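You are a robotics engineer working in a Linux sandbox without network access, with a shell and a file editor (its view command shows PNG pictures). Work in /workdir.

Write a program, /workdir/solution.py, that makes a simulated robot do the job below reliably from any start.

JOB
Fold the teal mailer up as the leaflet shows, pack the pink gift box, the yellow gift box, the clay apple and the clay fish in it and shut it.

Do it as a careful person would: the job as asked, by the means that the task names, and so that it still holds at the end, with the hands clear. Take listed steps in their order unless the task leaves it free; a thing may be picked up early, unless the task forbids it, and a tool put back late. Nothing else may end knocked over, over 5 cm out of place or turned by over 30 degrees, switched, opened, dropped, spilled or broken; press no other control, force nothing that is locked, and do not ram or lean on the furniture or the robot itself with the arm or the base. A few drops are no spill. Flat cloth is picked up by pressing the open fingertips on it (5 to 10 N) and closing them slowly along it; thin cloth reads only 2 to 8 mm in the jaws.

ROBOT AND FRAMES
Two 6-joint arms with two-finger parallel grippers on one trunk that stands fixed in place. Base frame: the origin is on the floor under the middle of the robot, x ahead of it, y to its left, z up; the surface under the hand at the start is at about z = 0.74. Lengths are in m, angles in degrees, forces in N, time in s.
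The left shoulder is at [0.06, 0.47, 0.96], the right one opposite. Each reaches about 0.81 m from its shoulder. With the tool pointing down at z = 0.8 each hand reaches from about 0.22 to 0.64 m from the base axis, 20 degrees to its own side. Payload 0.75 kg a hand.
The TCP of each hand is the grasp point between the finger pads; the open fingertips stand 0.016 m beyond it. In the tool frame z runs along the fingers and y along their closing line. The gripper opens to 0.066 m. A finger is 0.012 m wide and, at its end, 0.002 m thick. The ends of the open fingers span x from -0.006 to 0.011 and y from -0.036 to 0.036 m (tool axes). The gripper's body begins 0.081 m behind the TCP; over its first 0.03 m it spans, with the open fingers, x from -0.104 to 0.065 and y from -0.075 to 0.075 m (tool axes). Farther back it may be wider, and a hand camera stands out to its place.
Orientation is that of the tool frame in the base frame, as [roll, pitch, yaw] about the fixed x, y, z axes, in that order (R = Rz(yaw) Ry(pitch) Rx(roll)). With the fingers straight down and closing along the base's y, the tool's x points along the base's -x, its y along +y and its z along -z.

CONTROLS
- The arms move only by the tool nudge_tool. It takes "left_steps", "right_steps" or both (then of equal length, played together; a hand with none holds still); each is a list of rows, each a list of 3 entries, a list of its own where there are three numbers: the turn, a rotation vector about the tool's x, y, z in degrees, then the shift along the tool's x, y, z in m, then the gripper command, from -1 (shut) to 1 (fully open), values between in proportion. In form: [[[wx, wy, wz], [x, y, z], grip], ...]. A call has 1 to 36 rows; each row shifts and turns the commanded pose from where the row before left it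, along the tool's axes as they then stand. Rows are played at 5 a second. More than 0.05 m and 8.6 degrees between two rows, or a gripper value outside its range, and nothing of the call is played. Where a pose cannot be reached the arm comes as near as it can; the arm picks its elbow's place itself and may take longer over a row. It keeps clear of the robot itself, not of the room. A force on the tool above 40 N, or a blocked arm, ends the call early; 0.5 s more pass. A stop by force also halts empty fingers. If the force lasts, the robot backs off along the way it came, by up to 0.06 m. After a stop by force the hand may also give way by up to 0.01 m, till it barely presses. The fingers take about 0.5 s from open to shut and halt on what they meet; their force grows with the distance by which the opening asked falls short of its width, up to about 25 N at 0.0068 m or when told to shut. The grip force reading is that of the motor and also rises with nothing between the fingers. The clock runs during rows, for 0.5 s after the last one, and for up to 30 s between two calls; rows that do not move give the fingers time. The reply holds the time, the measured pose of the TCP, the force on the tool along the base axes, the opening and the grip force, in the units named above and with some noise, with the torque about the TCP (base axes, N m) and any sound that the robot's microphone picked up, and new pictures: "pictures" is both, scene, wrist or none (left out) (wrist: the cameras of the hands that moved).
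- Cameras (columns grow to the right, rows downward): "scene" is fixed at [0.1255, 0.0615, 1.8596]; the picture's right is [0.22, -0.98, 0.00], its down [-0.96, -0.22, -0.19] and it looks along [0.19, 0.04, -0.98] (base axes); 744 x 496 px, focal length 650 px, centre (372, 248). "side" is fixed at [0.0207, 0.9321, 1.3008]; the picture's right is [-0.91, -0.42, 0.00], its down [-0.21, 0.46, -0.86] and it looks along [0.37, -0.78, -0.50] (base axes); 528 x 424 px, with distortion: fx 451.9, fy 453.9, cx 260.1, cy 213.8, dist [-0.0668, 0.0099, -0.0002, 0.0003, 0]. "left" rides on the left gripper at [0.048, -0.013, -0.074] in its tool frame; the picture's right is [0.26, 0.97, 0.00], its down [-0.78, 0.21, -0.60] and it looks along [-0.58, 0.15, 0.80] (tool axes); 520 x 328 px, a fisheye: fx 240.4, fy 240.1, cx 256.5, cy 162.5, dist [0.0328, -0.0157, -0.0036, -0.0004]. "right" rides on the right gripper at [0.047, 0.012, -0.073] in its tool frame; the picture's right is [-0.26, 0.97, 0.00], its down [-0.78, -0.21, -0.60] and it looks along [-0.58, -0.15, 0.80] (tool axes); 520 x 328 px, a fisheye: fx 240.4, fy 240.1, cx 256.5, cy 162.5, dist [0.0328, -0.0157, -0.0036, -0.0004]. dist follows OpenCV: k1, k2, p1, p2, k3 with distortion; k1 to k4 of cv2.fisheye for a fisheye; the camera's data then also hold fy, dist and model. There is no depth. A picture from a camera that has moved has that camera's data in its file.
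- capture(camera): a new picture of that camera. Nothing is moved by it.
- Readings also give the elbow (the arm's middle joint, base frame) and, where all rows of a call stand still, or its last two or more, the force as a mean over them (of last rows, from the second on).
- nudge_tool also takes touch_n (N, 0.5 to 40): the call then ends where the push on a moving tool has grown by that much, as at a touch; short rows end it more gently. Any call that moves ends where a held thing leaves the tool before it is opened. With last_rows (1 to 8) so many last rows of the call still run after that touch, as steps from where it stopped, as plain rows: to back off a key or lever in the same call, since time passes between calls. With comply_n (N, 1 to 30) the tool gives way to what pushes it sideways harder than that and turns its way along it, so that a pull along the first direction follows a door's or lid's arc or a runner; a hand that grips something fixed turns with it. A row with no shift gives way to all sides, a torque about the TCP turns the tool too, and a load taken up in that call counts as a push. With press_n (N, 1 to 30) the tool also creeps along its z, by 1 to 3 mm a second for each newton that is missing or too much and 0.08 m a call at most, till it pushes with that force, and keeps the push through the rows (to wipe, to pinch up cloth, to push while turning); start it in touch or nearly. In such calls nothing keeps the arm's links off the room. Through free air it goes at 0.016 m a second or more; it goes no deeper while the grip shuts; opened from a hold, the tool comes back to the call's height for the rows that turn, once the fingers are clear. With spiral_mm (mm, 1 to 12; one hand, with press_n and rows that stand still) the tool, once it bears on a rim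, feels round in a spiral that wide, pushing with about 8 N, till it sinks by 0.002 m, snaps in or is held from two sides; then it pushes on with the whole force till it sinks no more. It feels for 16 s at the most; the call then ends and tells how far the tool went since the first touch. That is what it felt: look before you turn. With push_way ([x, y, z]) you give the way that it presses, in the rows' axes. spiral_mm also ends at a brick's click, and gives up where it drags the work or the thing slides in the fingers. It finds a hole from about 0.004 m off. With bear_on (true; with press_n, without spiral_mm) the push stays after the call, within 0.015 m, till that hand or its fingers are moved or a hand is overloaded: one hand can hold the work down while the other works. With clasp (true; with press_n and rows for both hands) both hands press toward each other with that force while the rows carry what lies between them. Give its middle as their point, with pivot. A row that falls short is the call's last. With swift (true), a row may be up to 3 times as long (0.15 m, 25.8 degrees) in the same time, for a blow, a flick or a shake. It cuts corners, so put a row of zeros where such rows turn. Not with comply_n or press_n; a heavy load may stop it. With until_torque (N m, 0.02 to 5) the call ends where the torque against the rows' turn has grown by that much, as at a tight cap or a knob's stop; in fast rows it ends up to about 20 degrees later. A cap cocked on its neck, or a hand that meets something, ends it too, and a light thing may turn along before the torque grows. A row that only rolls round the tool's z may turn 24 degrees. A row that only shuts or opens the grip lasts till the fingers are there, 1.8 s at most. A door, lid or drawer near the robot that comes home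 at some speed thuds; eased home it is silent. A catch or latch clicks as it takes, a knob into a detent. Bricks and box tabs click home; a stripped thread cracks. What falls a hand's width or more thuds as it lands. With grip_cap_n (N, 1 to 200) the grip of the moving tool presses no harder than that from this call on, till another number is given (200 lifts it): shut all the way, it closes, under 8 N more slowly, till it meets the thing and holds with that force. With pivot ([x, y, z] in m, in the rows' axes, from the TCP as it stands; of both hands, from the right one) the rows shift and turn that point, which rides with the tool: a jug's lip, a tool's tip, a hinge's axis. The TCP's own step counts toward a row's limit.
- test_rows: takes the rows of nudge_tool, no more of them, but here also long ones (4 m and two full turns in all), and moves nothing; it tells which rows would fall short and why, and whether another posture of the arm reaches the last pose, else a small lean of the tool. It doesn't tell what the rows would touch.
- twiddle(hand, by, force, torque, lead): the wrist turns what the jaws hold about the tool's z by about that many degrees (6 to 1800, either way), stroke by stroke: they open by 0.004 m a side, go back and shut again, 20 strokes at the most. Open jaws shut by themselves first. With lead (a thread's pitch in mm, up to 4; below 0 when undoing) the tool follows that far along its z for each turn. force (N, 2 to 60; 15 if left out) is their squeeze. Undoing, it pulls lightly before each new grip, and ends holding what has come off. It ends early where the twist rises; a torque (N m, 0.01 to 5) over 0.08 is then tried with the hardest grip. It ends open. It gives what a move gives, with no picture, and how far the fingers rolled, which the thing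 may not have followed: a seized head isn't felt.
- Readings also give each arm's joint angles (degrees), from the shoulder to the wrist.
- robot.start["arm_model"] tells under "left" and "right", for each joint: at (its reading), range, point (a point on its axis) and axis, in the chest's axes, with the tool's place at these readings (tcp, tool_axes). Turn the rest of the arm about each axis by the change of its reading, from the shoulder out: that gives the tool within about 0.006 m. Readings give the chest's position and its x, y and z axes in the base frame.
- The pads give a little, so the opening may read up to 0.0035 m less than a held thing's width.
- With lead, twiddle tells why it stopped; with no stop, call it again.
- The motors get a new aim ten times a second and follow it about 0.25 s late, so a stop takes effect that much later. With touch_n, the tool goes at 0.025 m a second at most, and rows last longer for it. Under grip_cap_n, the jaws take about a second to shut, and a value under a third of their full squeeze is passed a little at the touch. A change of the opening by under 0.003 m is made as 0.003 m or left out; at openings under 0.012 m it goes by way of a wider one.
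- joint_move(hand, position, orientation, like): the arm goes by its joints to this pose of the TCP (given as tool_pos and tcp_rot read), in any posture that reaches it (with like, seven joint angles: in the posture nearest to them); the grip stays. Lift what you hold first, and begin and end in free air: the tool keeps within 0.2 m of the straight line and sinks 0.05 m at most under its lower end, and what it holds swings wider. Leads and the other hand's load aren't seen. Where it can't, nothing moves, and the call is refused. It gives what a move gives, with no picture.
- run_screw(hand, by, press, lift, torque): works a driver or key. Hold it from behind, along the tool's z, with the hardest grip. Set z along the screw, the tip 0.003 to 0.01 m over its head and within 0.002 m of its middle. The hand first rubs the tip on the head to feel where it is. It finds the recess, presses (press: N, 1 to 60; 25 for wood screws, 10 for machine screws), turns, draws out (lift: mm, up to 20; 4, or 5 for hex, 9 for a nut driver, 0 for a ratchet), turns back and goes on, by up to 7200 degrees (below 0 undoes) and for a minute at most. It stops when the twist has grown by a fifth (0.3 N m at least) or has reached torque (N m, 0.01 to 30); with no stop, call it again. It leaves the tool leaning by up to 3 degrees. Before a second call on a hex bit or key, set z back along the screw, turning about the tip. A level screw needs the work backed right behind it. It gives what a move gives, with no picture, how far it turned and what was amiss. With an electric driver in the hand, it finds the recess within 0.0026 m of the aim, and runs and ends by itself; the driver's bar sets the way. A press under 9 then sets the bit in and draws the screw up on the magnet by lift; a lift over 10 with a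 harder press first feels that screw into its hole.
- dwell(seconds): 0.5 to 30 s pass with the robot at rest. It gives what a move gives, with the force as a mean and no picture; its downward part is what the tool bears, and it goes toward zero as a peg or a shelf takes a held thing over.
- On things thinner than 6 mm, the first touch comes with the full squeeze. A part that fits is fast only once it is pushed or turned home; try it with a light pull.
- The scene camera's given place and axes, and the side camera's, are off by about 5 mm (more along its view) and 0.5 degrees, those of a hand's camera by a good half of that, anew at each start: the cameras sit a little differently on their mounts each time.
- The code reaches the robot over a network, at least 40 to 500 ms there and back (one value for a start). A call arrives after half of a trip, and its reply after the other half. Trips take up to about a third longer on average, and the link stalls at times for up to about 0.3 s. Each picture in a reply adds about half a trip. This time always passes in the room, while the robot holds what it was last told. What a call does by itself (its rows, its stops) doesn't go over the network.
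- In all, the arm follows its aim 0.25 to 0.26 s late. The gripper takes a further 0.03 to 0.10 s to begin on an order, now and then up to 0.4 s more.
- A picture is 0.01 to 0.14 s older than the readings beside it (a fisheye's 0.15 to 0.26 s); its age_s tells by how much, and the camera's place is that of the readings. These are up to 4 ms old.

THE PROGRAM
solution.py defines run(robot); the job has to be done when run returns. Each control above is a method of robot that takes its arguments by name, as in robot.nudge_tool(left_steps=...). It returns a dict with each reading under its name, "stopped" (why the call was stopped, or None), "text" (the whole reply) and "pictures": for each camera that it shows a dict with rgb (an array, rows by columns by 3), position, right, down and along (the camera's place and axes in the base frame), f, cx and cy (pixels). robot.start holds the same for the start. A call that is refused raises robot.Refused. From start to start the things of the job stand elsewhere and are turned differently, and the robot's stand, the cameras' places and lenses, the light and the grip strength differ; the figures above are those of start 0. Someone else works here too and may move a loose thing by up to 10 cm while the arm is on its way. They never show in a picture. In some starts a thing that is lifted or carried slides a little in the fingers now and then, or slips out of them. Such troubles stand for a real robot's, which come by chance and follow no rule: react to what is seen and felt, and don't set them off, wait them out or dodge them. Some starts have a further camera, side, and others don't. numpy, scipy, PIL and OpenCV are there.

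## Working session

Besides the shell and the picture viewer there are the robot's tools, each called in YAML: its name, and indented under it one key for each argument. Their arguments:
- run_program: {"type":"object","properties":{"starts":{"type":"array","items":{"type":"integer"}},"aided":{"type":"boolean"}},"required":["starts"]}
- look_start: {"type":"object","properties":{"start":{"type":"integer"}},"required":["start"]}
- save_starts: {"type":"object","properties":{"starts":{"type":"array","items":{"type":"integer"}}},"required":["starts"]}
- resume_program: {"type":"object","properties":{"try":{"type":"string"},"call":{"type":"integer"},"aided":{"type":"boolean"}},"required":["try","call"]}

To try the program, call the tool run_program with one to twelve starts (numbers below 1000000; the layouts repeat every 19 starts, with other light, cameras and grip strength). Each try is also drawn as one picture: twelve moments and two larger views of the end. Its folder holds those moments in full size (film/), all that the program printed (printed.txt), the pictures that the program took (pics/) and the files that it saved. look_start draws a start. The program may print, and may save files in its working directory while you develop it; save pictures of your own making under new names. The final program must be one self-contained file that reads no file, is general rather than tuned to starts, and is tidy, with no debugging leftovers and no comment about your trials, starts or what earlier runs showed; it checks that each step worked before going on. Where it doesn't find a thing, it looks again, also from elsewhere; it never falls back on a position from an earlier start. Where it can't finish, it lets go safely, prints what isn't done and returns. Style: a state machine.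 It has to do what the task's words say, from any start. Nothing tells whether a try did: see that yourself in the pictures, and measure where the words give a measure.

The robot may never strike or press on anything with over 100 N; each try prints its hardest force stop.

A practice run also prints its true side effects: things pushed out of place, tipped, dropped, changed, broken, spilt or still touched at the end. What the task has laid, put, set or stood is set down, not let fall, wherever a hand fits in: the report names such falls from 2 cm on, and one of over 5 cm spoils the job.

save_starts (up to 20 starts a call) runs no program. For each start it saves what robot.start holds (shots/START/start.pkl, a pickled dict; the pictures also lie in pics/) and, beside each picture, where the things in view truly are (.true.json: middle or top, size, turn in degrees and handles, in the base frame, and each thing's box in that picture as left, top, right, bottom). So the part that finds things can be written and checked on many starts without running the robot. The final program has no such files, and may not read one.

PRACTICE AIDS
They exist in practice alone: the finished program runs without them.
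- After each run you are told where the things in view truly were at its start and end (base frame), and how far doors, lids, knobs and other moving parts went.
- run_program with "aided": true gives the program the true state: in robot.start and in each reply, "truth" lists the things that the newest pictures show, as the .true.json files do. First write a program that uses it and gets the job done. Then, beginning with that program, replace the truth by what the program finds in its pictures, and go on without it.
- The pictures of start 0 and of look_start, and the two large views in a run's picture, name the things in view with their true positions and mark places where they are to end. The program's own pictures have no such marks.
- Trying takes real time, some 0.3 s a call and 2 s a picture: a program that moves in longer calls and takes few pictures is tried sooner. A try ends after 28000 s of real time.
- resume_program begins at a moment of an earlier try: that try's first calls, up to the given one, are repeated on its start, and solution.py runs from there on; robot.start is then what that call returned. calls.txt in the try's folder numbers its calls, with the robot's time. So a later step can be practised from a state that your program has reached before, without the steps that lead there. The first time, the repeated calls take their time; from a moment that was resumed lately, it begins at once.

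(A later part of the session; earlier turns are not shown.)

View /workdir/shots/0/pics/000_scene.png

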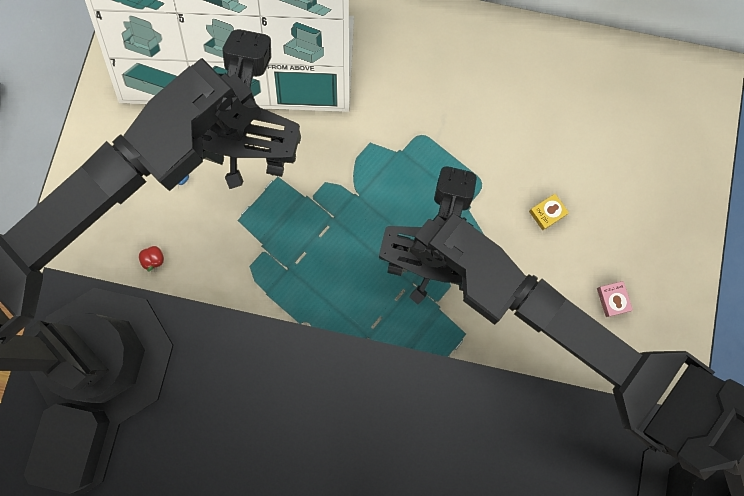

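```bash
cd /workdir; mkdir -p view; cat > sheet.py <<'E'
import sys
from PIL import Image, ImageDraw
def sheet(files, out, cols=3, scale=1.0, labels=None, crop=None):
    ims=[Image.open(f).convert('RGB') for f in files]
    if crop: ims=[i.crop(crop) for i in ims]
    ims=[i.resize((int(i.width*scale),int(i.height*scale)),Image.LANCZOS) for i in ims]
    w=max(i.width for i in ims);h=max(i.height for i in ims)
    rows=(len(ims)+cols-1)//cols
    S=Image.new('RGB',(w*cols,h*rows))
    for k,i in enumerate(ims):
        S.paste(i,((k%cols)*w,(k//cols)*h))
        ImageDraw.Draw(S).text(((k%cols)*w+3,(k//cols)*h+3),(labels[k] if labels else files[k][-30:]),fill=(255,0,0))
    S.save(out)
if __name__=='__main__':
    sheet(sys.argv[4:],sys.argv[1],int(sys.argv[2]),float(sys.argv[3]))
E
python3 sheet.py view/a.png 3 0.85 shots/{1,2,3,4,5,6,7,8,9}/pics/000_scene.png; python3 sheet.py view/b.png 3 0.85 shots/{10,11,12,13,14,15,16,17,18}/pics/000_scene.png
python3 -c "
import json,pickle
for s in range(19):
    T={}
    for c in ['scene','side','left','right']:
        try: d=json.load(open(f'shots/{s}/pics/000_{c}.true.json'))
        except: continue
        for t in d['things']: T[t['name']]=t
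    d=pickle.load(open(f'shots/{s}/start.pkl','rb'))
    print(s,list(d['pictures']),d['chest position'],d['arm_model']['left']['point'][1],d['pictures']['scene']['position'], d['pictures']['scene']['f'])
    for k,t in T.items():
        if 'size' in t: print('   ',k,t.get('centre',t.get('top')),t['size'],t['yaw'])
    print('   ',[k.replace('teal mailer ','') for k,t in T.items() if 'size' not in t])
"
```

```text
0 ['scene', 'right', 'left', 'side'] [-0.0001, -0.0001, 0.9597] [0.06, 0.47, 0.0] [0.1255 0.0615 1.8596] 650.4
    teal mailer [0.28, 0.13, 0.741] [0.186, 0.118, 0.003] -118.0
    pink gift box [0.339, -0.322, 0.749] [0.042, 0.052, 0.019] 116.0
    teal mailer inside [0.284, 0.128, 0.743] [0.142, 0.091] -118.0
    yellow gift box [0.466, -0.186, 0.749] [0.042, 0.052, 0.019] -135.0
    clay apple [0.237, 0.473, 0.749] [0.041, 0.038, 0.019] 124.0
    clay fish [0.394, 0.474, 0.75] [0.029, 0.048, 0.019] -27.0
    ['right back ear', 'right outer wall', 'right wall top', 'right inner wall', 'back wall', 'right lid wing', 'right front ear', 'lid', 'front wall', 'tuck flap']
1 ['scene', 'right', 'left', 'side'] [0.0, -0.0, 0.9599] [0.06, 0.47, 0.0] [0.0367 0.2312 1.842 ] 569.4
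    teal mailer [0.312, -0.005, 0.741] [0.186, 0.118, 0.003] -74.0
    pink gift box [0.49, -0.186, 0.749] [0.042, 0.052, 0.019] -25.0
    teal mailer inside [0.315, -0.004, 0.743] [0.142, 0.091] -74.0
    yellow gift box [0.315, -0.309, 0.749] [0.042, 0.052, 0.019] -174.0
    clay apple [0.486, 0.245, 0.749] [0.041, 0.038, 0.019] 130.0
    clay fish [0.306, 0.339, 0.75] [0.029, 0.048, 0.019] -48.0
    ['right outer wall', 'right wall top', 'right front ear', 'right inner wall', 'right back ear', 'front wall', 'back wall', 'left inner wall', 'left wall top', 'left outer wall']
2 ['scene', 'right', 'left', 'side'] [-0.0001, -0.0, 0.96] [0.06, 0.47, 0.0] [0.03   0.0227 1.7342] 647.8
    teal mailer [0.316, 0.062, 0.741] [0.186, 0.118, 0.003] -120.0
    pink gift box [0.375, -0.287, 0.749] [0.042, 0.052, 0.019] -160.0
    teal mailer inside [0.32, 0.06, 0.743] [0.142, 0.091] -120.0
    yellow gift box [0.33, -0.212, 0.749] [0.042, 0.052, 0.019] 97.0
    clay apple [0.475, 0.3, 0.749] [0.041, 0.038, 0.019] 95.0
    clay fish [0.383, 0.331, 0.75] [0.029, 0.048, 0.019] 42.0
    ['right back ear', 'right lid wing', 'right wall top', 'right inner wall', 'right outer wall', 'left wall top', 'left outer wall', 'left inner wall', 'left front ear', 'back wall']
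3 ['scene', 'right', 'left', 'side'] [-0.0, 0.0002, 0.9599] [0.06, 0.47, 0.0] [0.093  0.2683 1.8196] 609.2
    teal mailer [0.373, 0.16, 0.741] [0.186, 0.118, 0.003] -148.0
    pink gift box [0.254, -0.17, 0.749] [0.042, 0.052, 0.019] -65.0
    teal mailer inside [0.375, 0.156, 0.743] [0.142, 0.091] -148.0
    yellow gift box [0.418, -0.205, 0.749] [0.042, 0.052, 0.019] 73.0
    clay apple [0.268, 0.448, 0.749] [0.041, 0.038, 0.019] 15.0
    clay fish [0.536, 0.398, 0.75] [0.029, 0.048, 0.019] -1.0
    ['right lid wing', 'right back ear', 'lid', 'back wall', 'tuck flap', 'right outer wall', 'right wall top', 'right inner wall', 'left front ear', 'left lid wing']
4 ['scene', 'right', 'left', 'side'] [-0.0001, 0.0, 0.9602] [0.06, 0.47, 0.0] [0.0665 0.1663 1.7569] 680.3
    teal mailer [0.306, 0.055, 0.741] [0.186, 0.118, 0.003] -96.0
    pink gift box [0.261, -0.273, 0.749] [0.042, 0.052, 0.019] -41.0
    teal mailer inside [0.31, 0.054, 0.743] [0.142, 0.091] -96.0
    yellow gift box [0.495, -0.156, 0.749] [0.042, 0.052, 0.019] 20.0
    clay apple [0.255, 0.459, 0.749] [0.041, 0.038, 0.019] -113.0
    clay fish [0.429, 0.359, 0.75] [0.029, 0.048, 0.019] 60.0
    ['right back ear', 'right outer wall', 'right wall top', 'right inner wall', 'back wall', 'left inner wall', 'left wall top', 'left outer wall', 'right lid wing', 'left back ear']
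5 ['scene', 'right', 'left', 'side'] [-0.0, -0.0, 0.96] [0.06, 0.47, 0.0] [0.0969 0.0623 1.8304] 668.0
    teal mailer [0.337, 0.062, 0.741] [0.186, 0.118, 0.003] -95.0
    pink gift box [0.441, -0.215, 0.749] [0.042, 0.052, 0.019] 115.0
    teal mailer inside [0.341, 0.062, 0.743] [0.142, 0.091] -95.0
    yellow gift box [0.326, -0.275, 0.749] [0.042, 0.052, 0.019] -135.0
    clay apple [0.236, 0.359, 0.749] [0.041, 0.038, 0.019] 95.0
    clay fish [0.346, 0.36, 0.75] [0.029, 0.048, 0.019] -124.0
    ['right wall top', 'right inner wall', 'right outer wall', 'right back ear', 'right front ear', 'right lid wing', 'back wall', 'front wall', 'left inner wall', 'left wall top']
6 ['scene', 'right', 'left', 'side'] [0.0, 0.0001, 0.9599] [0.06, 0.47, 0.0] [ 0.3833 -0.0848  1.8954] 469.4
    teal mailer [0.36, 0.018, 0.741] [0.186, 0.118, 0.003] -139.0
    pink gift box [0.324, -0.384, 0.749] [0.042, 0.052, 0.019] 55.0
    teal mailer inside [0.362, 0.015, 0.743] [0.142, 0.091] -139.0
    yellow gift box [0.267, -0.26, 0.749] [0.042, 0.052, 0.019] 118.0
    clay apple [0.24, 0.298, 0.749] [0.041, 0.038, 0.019] 139.0
    clay fish [0.27, 0.205, 0.75] [0.029, 0.048, 0.019] -94.0
    ['left front ear', 'left outer wall', 'left wall top', 'front wall', 'left inner wall', 'right lid wing', 'right back ear', 'left back ear', 'lid', 'back wall']
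7 ['scene', 'right', 'left', 'side'] [0.0, -0.0001, 0.9599] [0.06, 0.47, 0.0] [ 0.225  -0.0463  1.8729] 424.6
    teal mailer [0.31, -0.048, 0.741] [0.186, 0.118, 0.003] -111.0
    pink gift box [0.247, -0.35, 0.749] [0.042, 0.052, 0.019] -124.0
    teal mailer inside [0.314, -0.049, 0.743] [0.142, 0.091] -111.0
    yellow gift box [0.395, -0.297, 0.749] [0.042, 0.052, 0.019] -45.0
    clay apple [0.239, 0.18, 0.749] [0.041, 0.038, 0.019] 50.0
    clay fish [0.266, 0.28, 0.75] [0.029, 0.048, 0.019] -119.0
    ['left outer wall', 'left wall top', 'right lid wing', 'left inner wall', 'left front ear', 'left back ear', 'right back ear', 'front wall', 'back wall', 'lid']
8 ['scene', 'right', 'left', 'side'] [0.0001, 0.0, 0.9599] [0.06, 0.47, 0.0] [ 0.3384 -0.3151  1.734 ] 514.2
    teal mailer [0.415, -0.021, 0.741] [0.186, 0.118, 0.003] -23.0
    pink gift box [0.422, -0.298, 0.749] [0.042, 0.052, 0.019] 158.0
    teal mailer inside [0.416, -0.017, 0.743] [0.142, 0.091] -23.0
    yellow gift box [0.63, -0.199, 0.749] [0.042, 0.052, 0.019] 81.0
    clay apple [0.31, 0.287, 0.749] [0.041, 0.038, 0.019] -110.0
    clay fish [0.316, 0.164, 0.75] [0.029, 0.048, 0.019] -129.0
    ['left front ear', 'left inner wall', 'left wall top', 'left back ear', 'left outer wall', 'front wall', 'left lid wing', 'back wall', 'lid', 'right front ear']
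9 ['scene', 'right', 'left', 'side'] [-0.0001, -0.0001, 0.96] [0.06, 0.47, 0.0] [0.2332 0.125  1.867 ] 654.7
    teal mailer [0.38, -0.007, 0.741] [0.186, 0.118, 0.003] 170.0
    pink gift box [0.381, -0.416, 0.749] [0.042, 0.052, 0.019] -94.0
    teal mailer inside [0.38, -0.011, 0.743] [0.142, 0.091] 170.0
    yellow gift box [0.562, -0.183, 0.749] [0.042, 0.052, 0.019] -11.0
    clay apple [0.405, 0.289, 0.749] [0.041, 0.038, 0.019] -147.0
    clay fish [0.532, 0.198, 0.75] [0.029, 0.048, 0.019] -173.0
    ['right front ear', 'lid', 'front wall', 'left lid wing', 'back wall', 'tuck flap', 'right outer wall', 'left back ear', 'right lid wing', 'right wall top']
10 ['scene', 'right', 'left', 'side'] [0.0, -0.0001, 0.96] [0.06, 0.47, 0.0] [-0.04   -0.1332  1.8128] 644.9
    teal mailer [0.314, -0.118, 0.741] [0.186, 0.118, 0.003] -111.0
    pink gift box [0.31, -0.484, 0.749] [0.042, 0.052, 0.019] -121.0
    teal mailer inside [0.318, -0.119, 0.743] [0.142, 0.091] -111.0
    yellow gift box [0.462, -0.36, 0.749] [0.042, 0.052, 0.019] -48.0
    clay apple [0.441, 0.187, 0.749] [0.041, 0.038, 0.019] 59.0
    clay fish [0.343, 0.286, 0.75] [0.029, 0.048, 0.019] 96.0
    ['left front ear', 'right back ear', 'right lid wing', 'left wall top', 'left outer wall', 'left inner wall', 'right wall top', 'right outer wall', 'right inner wall', 'lid']
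11 ['scene', 'right', 'left', 'side'] [0.0001, 0.0001, 0.9602] [0.06, 0.47, 0.0] [ 0.6209 -0.0481  1.843 ] 575.9
    teal mailer [0.336, 0.018, 0.741] [0.186, 0.118, 0.003] -90.0
    pink gift box [0.486, -0.183, 0.749] [0.042, 0.052, 0.019] -158.0
    teal mailer inside [0.34, 0.018, 0.743] [0.142, 0.091] -90.0
    yellow gift box [0.285, -0.314, 0.749] [0.042, 0.052, 0.019] -114.0
    clay apple [0.384, 0.279, 0.749] [0.041, 0.038, 0.019] 60.0
    clay fish [0.42, 0.376, 0.75] [0.029, 0.048, 0.019] 0.0
    ['right back ear', 'right outer wall', 'right wall top', 'right inner wall', 'right lid wing', 'back wall', 'right front ear', 'lid', 'front wall', 'tuck flap']
12 ['scene', 'right', 'left', 'side'] [-0.0, -0.0, 0.9598] [0.06, 0.47, 0.0] [ 0.018  -0.0338  2.1586] 681.4
    teal mailer [0.372, 0.114, 0.741] [0.186, 0.118, 0.003] -65.0
    pink gift box [0.324, -0.205, 0.749] [0.042, 0.052, 0.019] 35.0
    teal mailer inside [0.376, 0.116, 0.743] [0.142, 0.091] -65.0
    yellow gift box [0.521, -0.113, 0.749] [0.042, 0.052, 0.019] -40.0
    clay apple [0.339, 0.405, 0.749] [0.041, 0.038, 0.019] 70.0
    clay fish [0.538, 0.432, 0.75] [0.029, 0.048, 0.019] 118.0
    ['right front ear', 'right outer wall', 'right wall top', 'right inner wall', 'left back ear', 'left wall top', 'left inner wall', 'left outer wall', 'front wall', 'left lid wing']
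13 ['scene', 'right', 'left', 'side'] [0.0001, -0.0001, 0.96] [0.06, 0.47, 0.0] [ 0.1331 -0.2155  1.7838] 533.0
    teal mailer [0.339, -0.133, 0.741] [0.186, 0.118, 0.003] -66.0
    pink gift box [0.314, -0.388, 0.749] [0.042, 0.052, 0.019] 128.0
    teal mailer inside [0.343, -0.131, 0.743] [0.142, 0.091] -66.0
    yellow gift box [0.644, -0.231, 0.749] [0.042, 0.052, 0.019] -106.0
    clay apple [0.549, 0.138, 0.749] [0.041, 0.038, 0.019] 109.0
    clay fish [0.344, 0.101, 0.75] [0.029, 0.048, 0.019] 175.0
    ['left back ear', 'left wall top', 'left inner wall', 'left outer wall', 'left lid wing', 'back wall', 'right inner wall', 'left front ear', 'right wall top', 'right outer wall']
14 ['scene', 'right', 'left', 'side'] [-0.0001, -0.0, 0.96] [0.06, 0.47, 0.0] [0.0747 0.2028 2.2329] 681.4
    teal mailer [0.339, 0.064, 0.741] [0.186, 0.118, 0.003] -83.0
    pink gift box [0.525, -0.199, 0.749] [0.042, 0.052, 0.019] 72.0
    teal mailer inside [0.343, 0.064, 0.743] [0.142, 0.091] -83.0
    yellow gift box [0.371, -0.387, 0.749] [0.042, 0.052, 0.019] -4.0
    clay apple [0.308, 0.327, 0.749] [0.041, 0.038, 0.019] -77.0
    clay fish [0.536, 0.374, 0.75] [0.029, 0.048, 0.019] 1.0
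    ['left back ear', 'left inner wall', 'left wall top', 'left outer wall', 'left lid wing', 'right front ear', 'right outer wall', 'right wall top', 'back wall', 'right inner wall']
15 ['scene', 'right', 'left', 'side'] [-0.0, 0.0001, 0.9599] [0.06, 0.47, 0.0] [0.1458 0.1551 1.8184] 657.2
    teal mailer [0.324, 0.02, 0.741] [0.186, 0.118, 0.003] -108.0
    pink gift box [0.319, -0.263, 0.749] [0.042, 0.052, 0.019] -15.0
    teal mailer inside [0.328, 0.019, 0.743] [0.142, 0.091] -108.0
    yellow gift box [0.422, -0.23, 0.749] [0.042, 0.052, 0.019] -157.0
    clay apple [0.462, 0.417, 0.749] [0.041, 0.038, 0.019] 20.0
    clay fish [0.333, 0.384, 0.75] [0.029, 0.048, 0.019] 164.0
    ['right back ear', 'right lid wing', 'left inner wall', 'left wall top', 'left outer wall', 'back wall', 'right outer wall', 'right wall top', 'lid', 'left back ear']
16 ['scene', 'right', 'left', 'side'] [-0.0001, 0.0001, 0.9601] [0.06, 0.47, 0.0] [0.164  0.0135 1.7833] 651.1
    teal mailer [0.371, 0.041, 0.741] [0.186, 0.118, 0.003] -53.0
    pink gift box [0.325, -0.202, 0.749] [0.042, 0.052, 0.019] -48.0
    teal mailer inside [0.375, 0.043, 0.743] [0.142, 0.091] -53.0
    yellow gift box [0.449, -0.263, 0.749] [0.042, 0.052, 0.019] 71.0
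    clay apple [0.441, 0.424, 0.749] [0.041, 0.038, 0.019] -122.0
    clay fish [0.401, 0.333, 0.75] [0.029, 0.048, 0.019] -168.0
    ['right front ear', 'front wall', 'right outer wall', 'right wall top', 'left back ear', 'right inner wall', 'left wall top', 'left outer wall', 'left lid wing', 'left inner wall']
17 ['scene', 'right', 'left', 'side'] [0.0001, 0.0001, 0.96] [0.06, 0.47, 0.0] [0.5431 0.1565 1.833 ] 564.4
    teal mailer [0.34, 0.082, 0.741] [0.186, 0.118, 0.003] -110.0
    pink gift box [0.295, -0.238, 0.749] [0.042, 0.052, 0.019] 57.0
    teal mailer inside [0.344, 0.08, 0.743] [0.142, 0.091] -110.0
    yellow gift box [0.418, -0.233, 0.749] [0.042, 0.052, 0.019] -142.0
    clay apple [0.287, 0.298, 0.749] [0.041, 0.038, 0.019] 106.0
    clay fish [0.47, 0.326, 0.75] [0.029, 0.048, 0.019] -51.0
    ['left front ear', 'front wall', 'left outer wall', 'left wall top', 'left inner wall', 'left back ear', 'back wall', 'right wall top', 'right inner wall', 'right outer wall']
18 ['scene', 'right', 'left', 'side'] [0.0, 0.0, 0.9601] [0.06, 0.47, 0.0] [ 0.0575 -0.0665  1.8433] 506.4
    teal mailer [0.274, -0.018, 0.741] [0.186, 0.118, 0.003] -84.0
    pink gift box [0.345, -0.35, 0.749] [0.042, 0.052, 0.019] -4.0
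    teal mailer inside [0.278, -0.018, 0.743] [0.142, 0.091] -84.0
    yellow gift box [0.246, -0.304, 0.749] [0.042, 0.052, 0.019] 23.0
    clay apple [0.337, 0.325, 0.749] [0.041, 0.038, 0.019] 31.0
    clay fish [0.405, 0.235, 0.75] [0.029, 0.048, 0.019] 6.0
    ['right back ear', 'right inner wall', 'right wall top', 'right outer wall', 'right lid wing', 'left back ear', 'left wall top', 'left outer wall', 'left inner wall', 'left lid wing']
```

View /workdir/view/a.png

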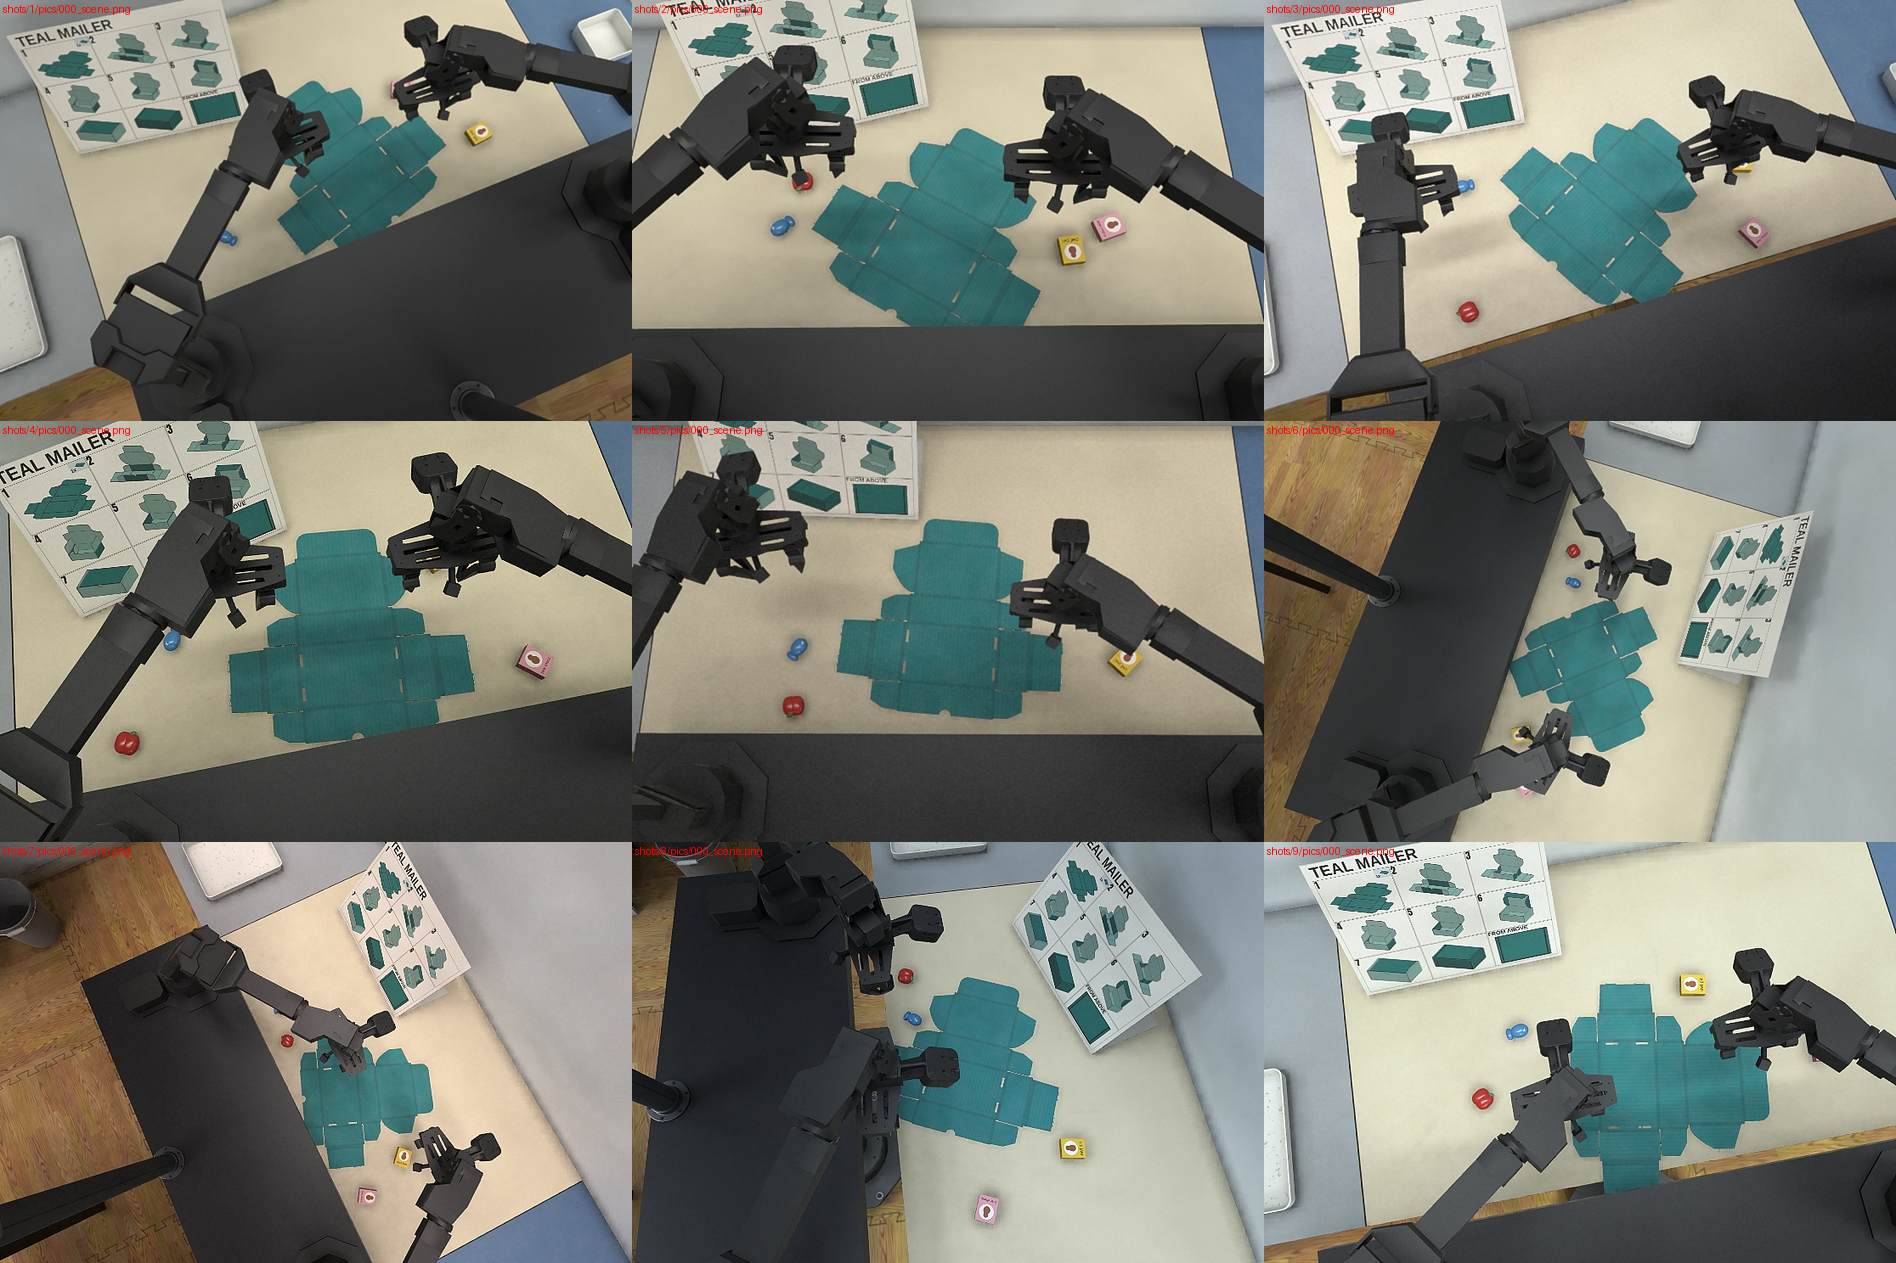

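View /workdir/view/b.png

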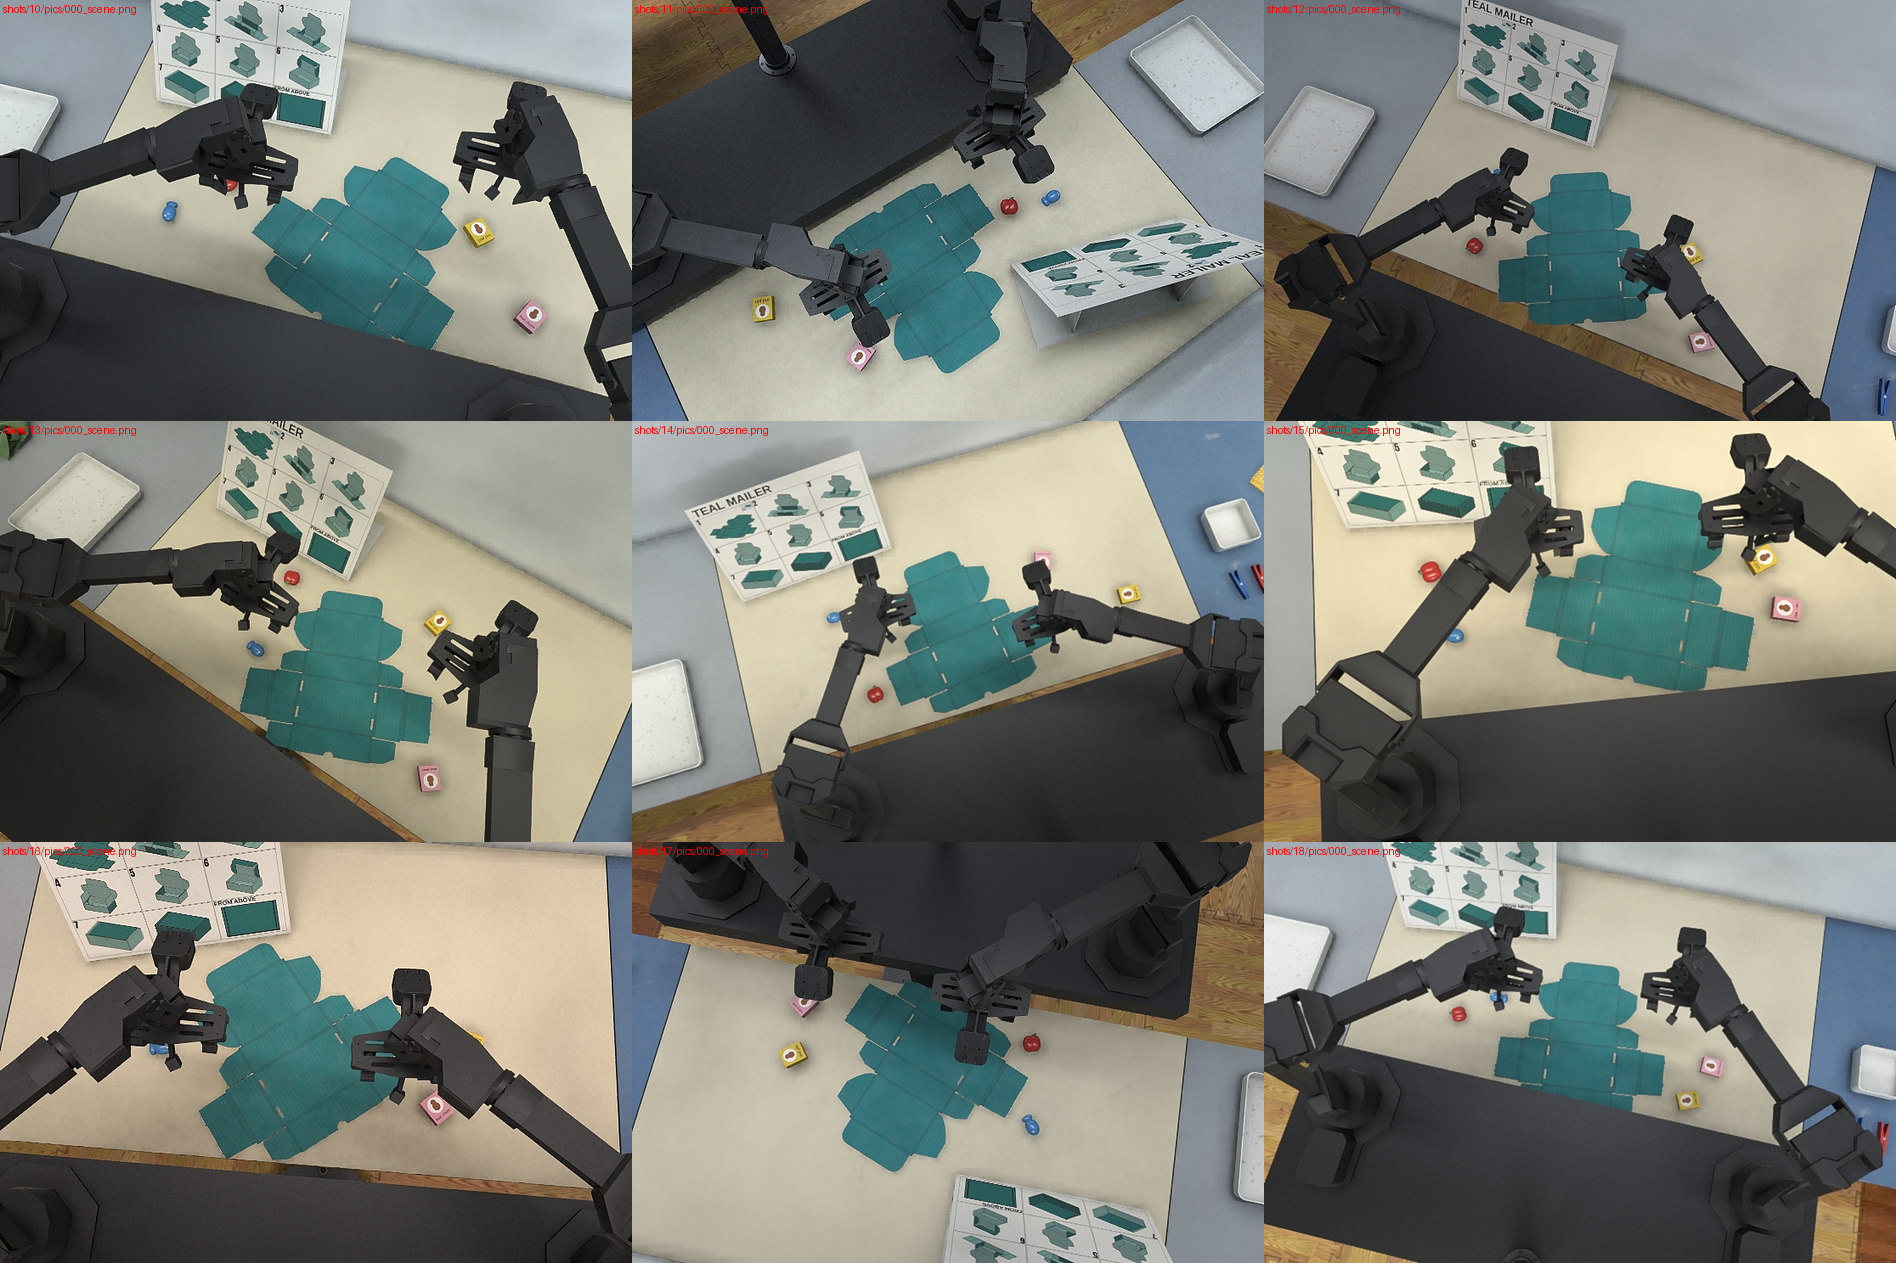

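```bash
cd /workdir; python3 -c "
from PIL import Image
a=Image.open('shots/4/pics/000_scene.png'); a.crop((0,0,360,250)).resize((1440,1000),Image.LANCZOS).save('view/a.png')
a.crop((250,110,580,400)).resize((1320,1160),Image.LANCZOS).save('view/b.png')
"; python3 sheet.py view/c.png 4 0.9 shots/{1,2,3,4,5,6,7,8,9,10,11,12}/pics/000_side.png
```

```text
(no output)
```

View /workdir/view/a.png

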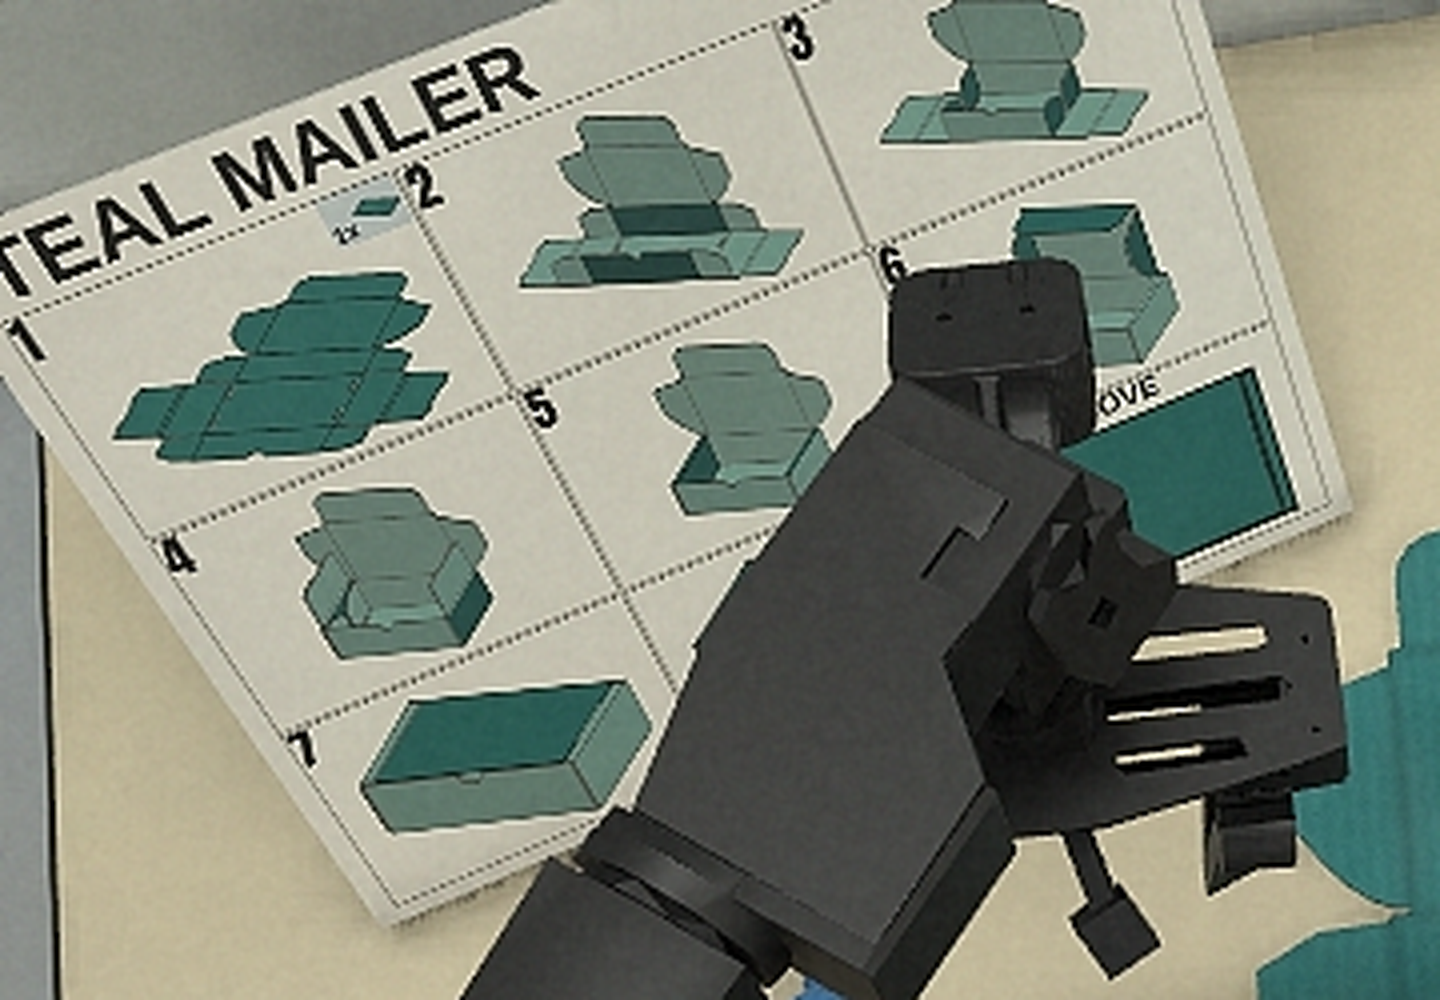

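View /workdir/view/b.png

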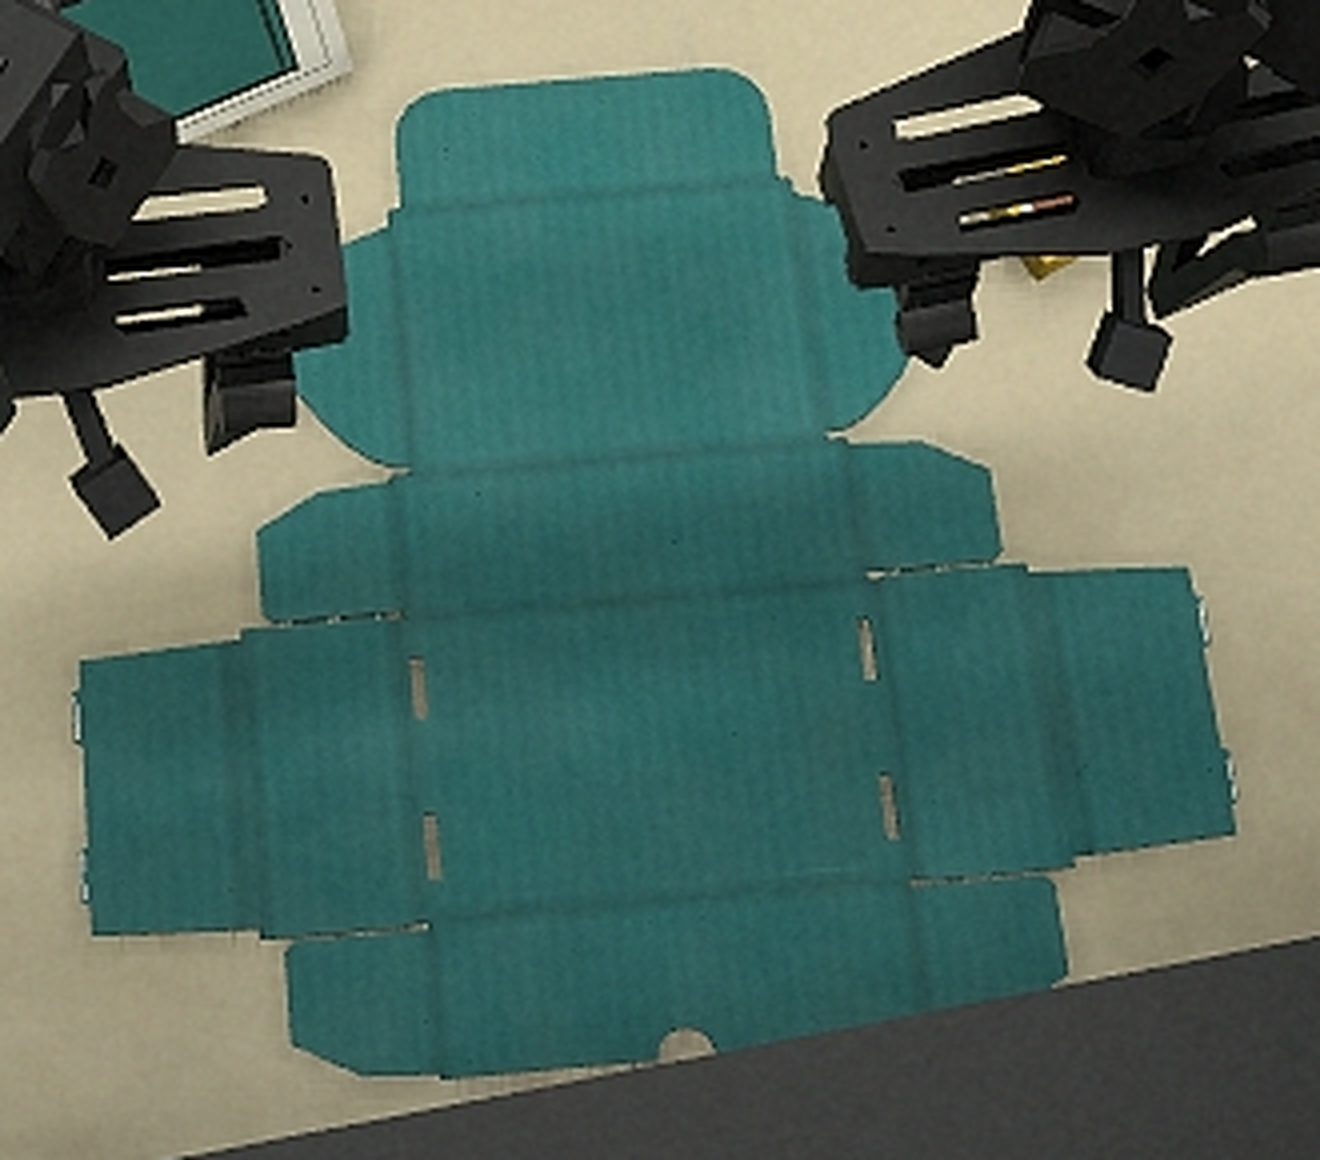

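View /workdir/view/c.png

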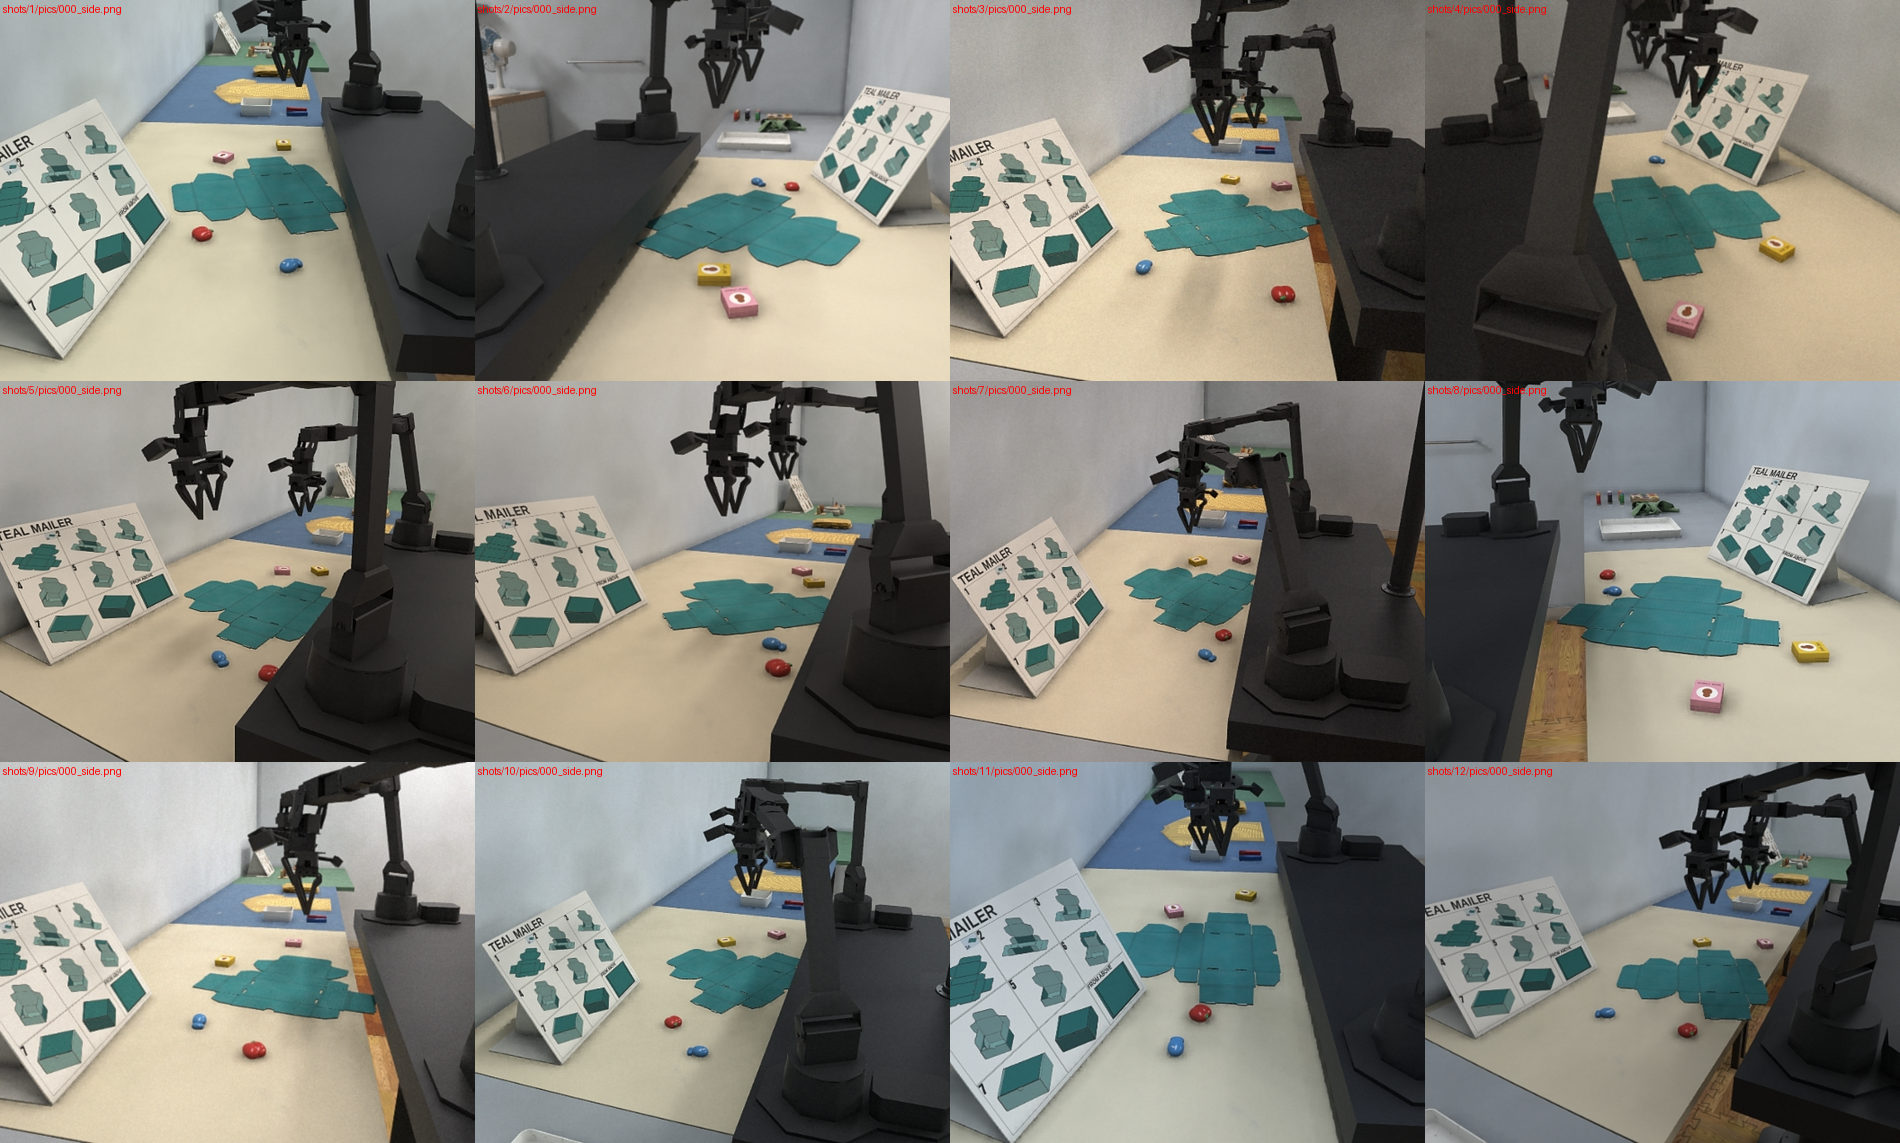

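```bash
cd /workdir; pip list 2>/dev/null; which gcc g++ cc; python3 -V; python3 -c "
import json,numpy as np,collections
acc=collections.defaultdict(lambda:collections.defaultdict(list))
for s in range(19):
    T={}
    for c in ['scene','side','left','right']:
        try: d=json.load(open(f'shots/{s}/pics/000_{c}.true.json'))
        except: continue
        for t in d['things']: T[t['name']]=t
    m=T['teal mailer'];a=np.radians(m['yaw']);R=np.array([[np.cos(a),-np.sin(a),0],[np.sin(a),np.cos(a),0],[0,0,1]]);c=np.array(m['centre'])
    for k,t in T.items():
        if 'pivot' in t:
            for q in ['centre','pivot']: acc[k][q].append(R.T@(np.array(t[q])-c))
            acc[k]['axis'].append(R.T@np.array(t['axis']))
            if 'handles' in t: acc[k]['h'].append(R.T@(np.array(t['handles'][0])-c))
            acc[k]['so'].append(np.array(t['shut_open'])/1000)
for k in sorted(acc):
    print(k,len(acc[k]['pivot']),{q:np.round(np.mean(v,0)*1000,1).tolist() for q,v in acc[k].items()})
"
```

```text
Python 3.13.15
teal mailer back wall 15 {'centre': [-0.1, 88.7, 0.0], 'pivot': [0.1, 59.1, 0.0], 'axis': [1000.0, -0.5, 0.0], 'so': [90.0, 0.0]}
teal mailer front wall 11 {'centre': [-0.1, -88.1, 0.0], 'pivot': [0.0, -58.9, 0.0], 'axis': [-1001.1, -0.2, 0.0], 'so': [90.0, 0.0]}
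teal mailer left back ear 12 {'centre': [-116.0, 87.1, 0.0], 'pivot': [-90.0, 89.4, 0.0], 'axis': [-0.3, 999.4, 0.0], 'h': [-136.9, 83.4, 0.0], 'so': [90.0, 0.0]}
teal mailer left front ear 8 {'centre': [-116.4, -86.8, 0.0], 'pivot': [-90.3, -88.9, 0.0], 'axis': [3.2, 1000.6, 0.0], 'h': [-137.2, -82.7, 0.0], 'so': [90.0, 0.0]}
teal mailer left inner wall 15 {'centre': [-188.1, 0.0, 0.0], 'pivot': [-159.2, -0.0, 0.0], 'axis': [-0.7, 999.5, 0.0], 'h': [-209.4, 0.1, 0.0], 'so': [90.0, 0.0]}
teal mailer left lid wing 8 {'centre': [-103.8, 176.7, 0.0], 'pivot': [-82.1, 173.9, 0.0], 'axis': [-0.2, 998.5, 0.0], 'h': [-123.8, 189.1, 0.0], 'so': [90.0, 0.0]}
teal mailer left outer wall 14 {'centre': [-122.9, 0.1, 0.0], 'pivot': [-93.2, 0.0, 0.0], 'axis': [-0.2, 999.2, 0.0], 'so': [90.0, 0.0]}
teal mailer left wall top 15 {'centre': [-156.0, -0.0, 0.0], 'pivot': [-152.2, -0.1, 0.0], 'axis': [-0.7, 999.5, 0.0], 'so': [90.0, 0.0]}
teal mailer lid 9 {'centre': [-0.1, 175.4, 0.0], 'pivot': [-0.0, 118.2, 0.0], 'axis': [999.8, -1.5, 0.0], 'so': [90.0, 0.0]}
teal mailer right back ear 12 {'centre': [116.1, 87.1, 0.0], 'pivot': [89.9, 89.3, 0.0], 'axis': [0.5, -999.4, 0.0], 'h': [136.9, 83.2, 0.0], 'so': [90.0, 0.0]}
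teal mailer right front ear 9 {'centre': [116.1, -87.0, 0.0], 'pivot': [89.9, -89.0, 0.0], 'axis': [1.2, -999.8, 0.0], 'h': [136.8, -83.1, 0.0], 'so': [90.0, 0.0]}
teal mailer right inner wall 14 {'centre': [188.1, -0.1, 0.0], 'pivot': [159.0, -0.0, 0.0], 'axis': [0.2, -998.8, 0.0], 'h': [209.3, 0.1, 0.0], 'so': [90.0, 0.0]}
teal mailer right lid wing 12 {'centre': [103.6, 176.7, 0.0], 'pivot': [81.9, 173.9, 0.0], 'axis': [0.4, -999.8, 0.0], 'h': [123.7, 189.2, 0.0], 'so': [90.0, 0.0]}
teal mailer right outer wall 16 {'centre': [123.0, 0.2, 0.0], 'pivot': [93.3, 0.1, 0.0], 'axis': [1.0, -999.0, 0.0], 'so': [90.0, 0.0]}
teal mailer right wall top 16 {'centre': [155.9, 0.2, 0.0], 'pivot': [152.3, 0.2, 0.0], 'axis': [1.0, -999.0, 0.0], 'so': [90.0, 0.0]}
teal mailer tuck flap 4 {'centre': [-0.2, 259.1, 0.0], 'pivot': [-0.3, 233.2, 0.0], 'axis': [999.6, -1.7, 0.0], 'h': [-0.3, 277.0, 0.0], 'so': [90.0, 0.0]}which: no gcc in (/usr/local/sbin:/usr/local/bin:/usr/sbin:/usr/bin:/sbin:/bin)
which: no g++ in (/usr/local/sbin:/usr/local/bin:/usr/sbin:/usr/bin:/sbin:/bin)
which: no cc in (/usr/local/sbin:/usr/local/bin:/usr/sbin:/usr/bin:/sbin:/bin)
```

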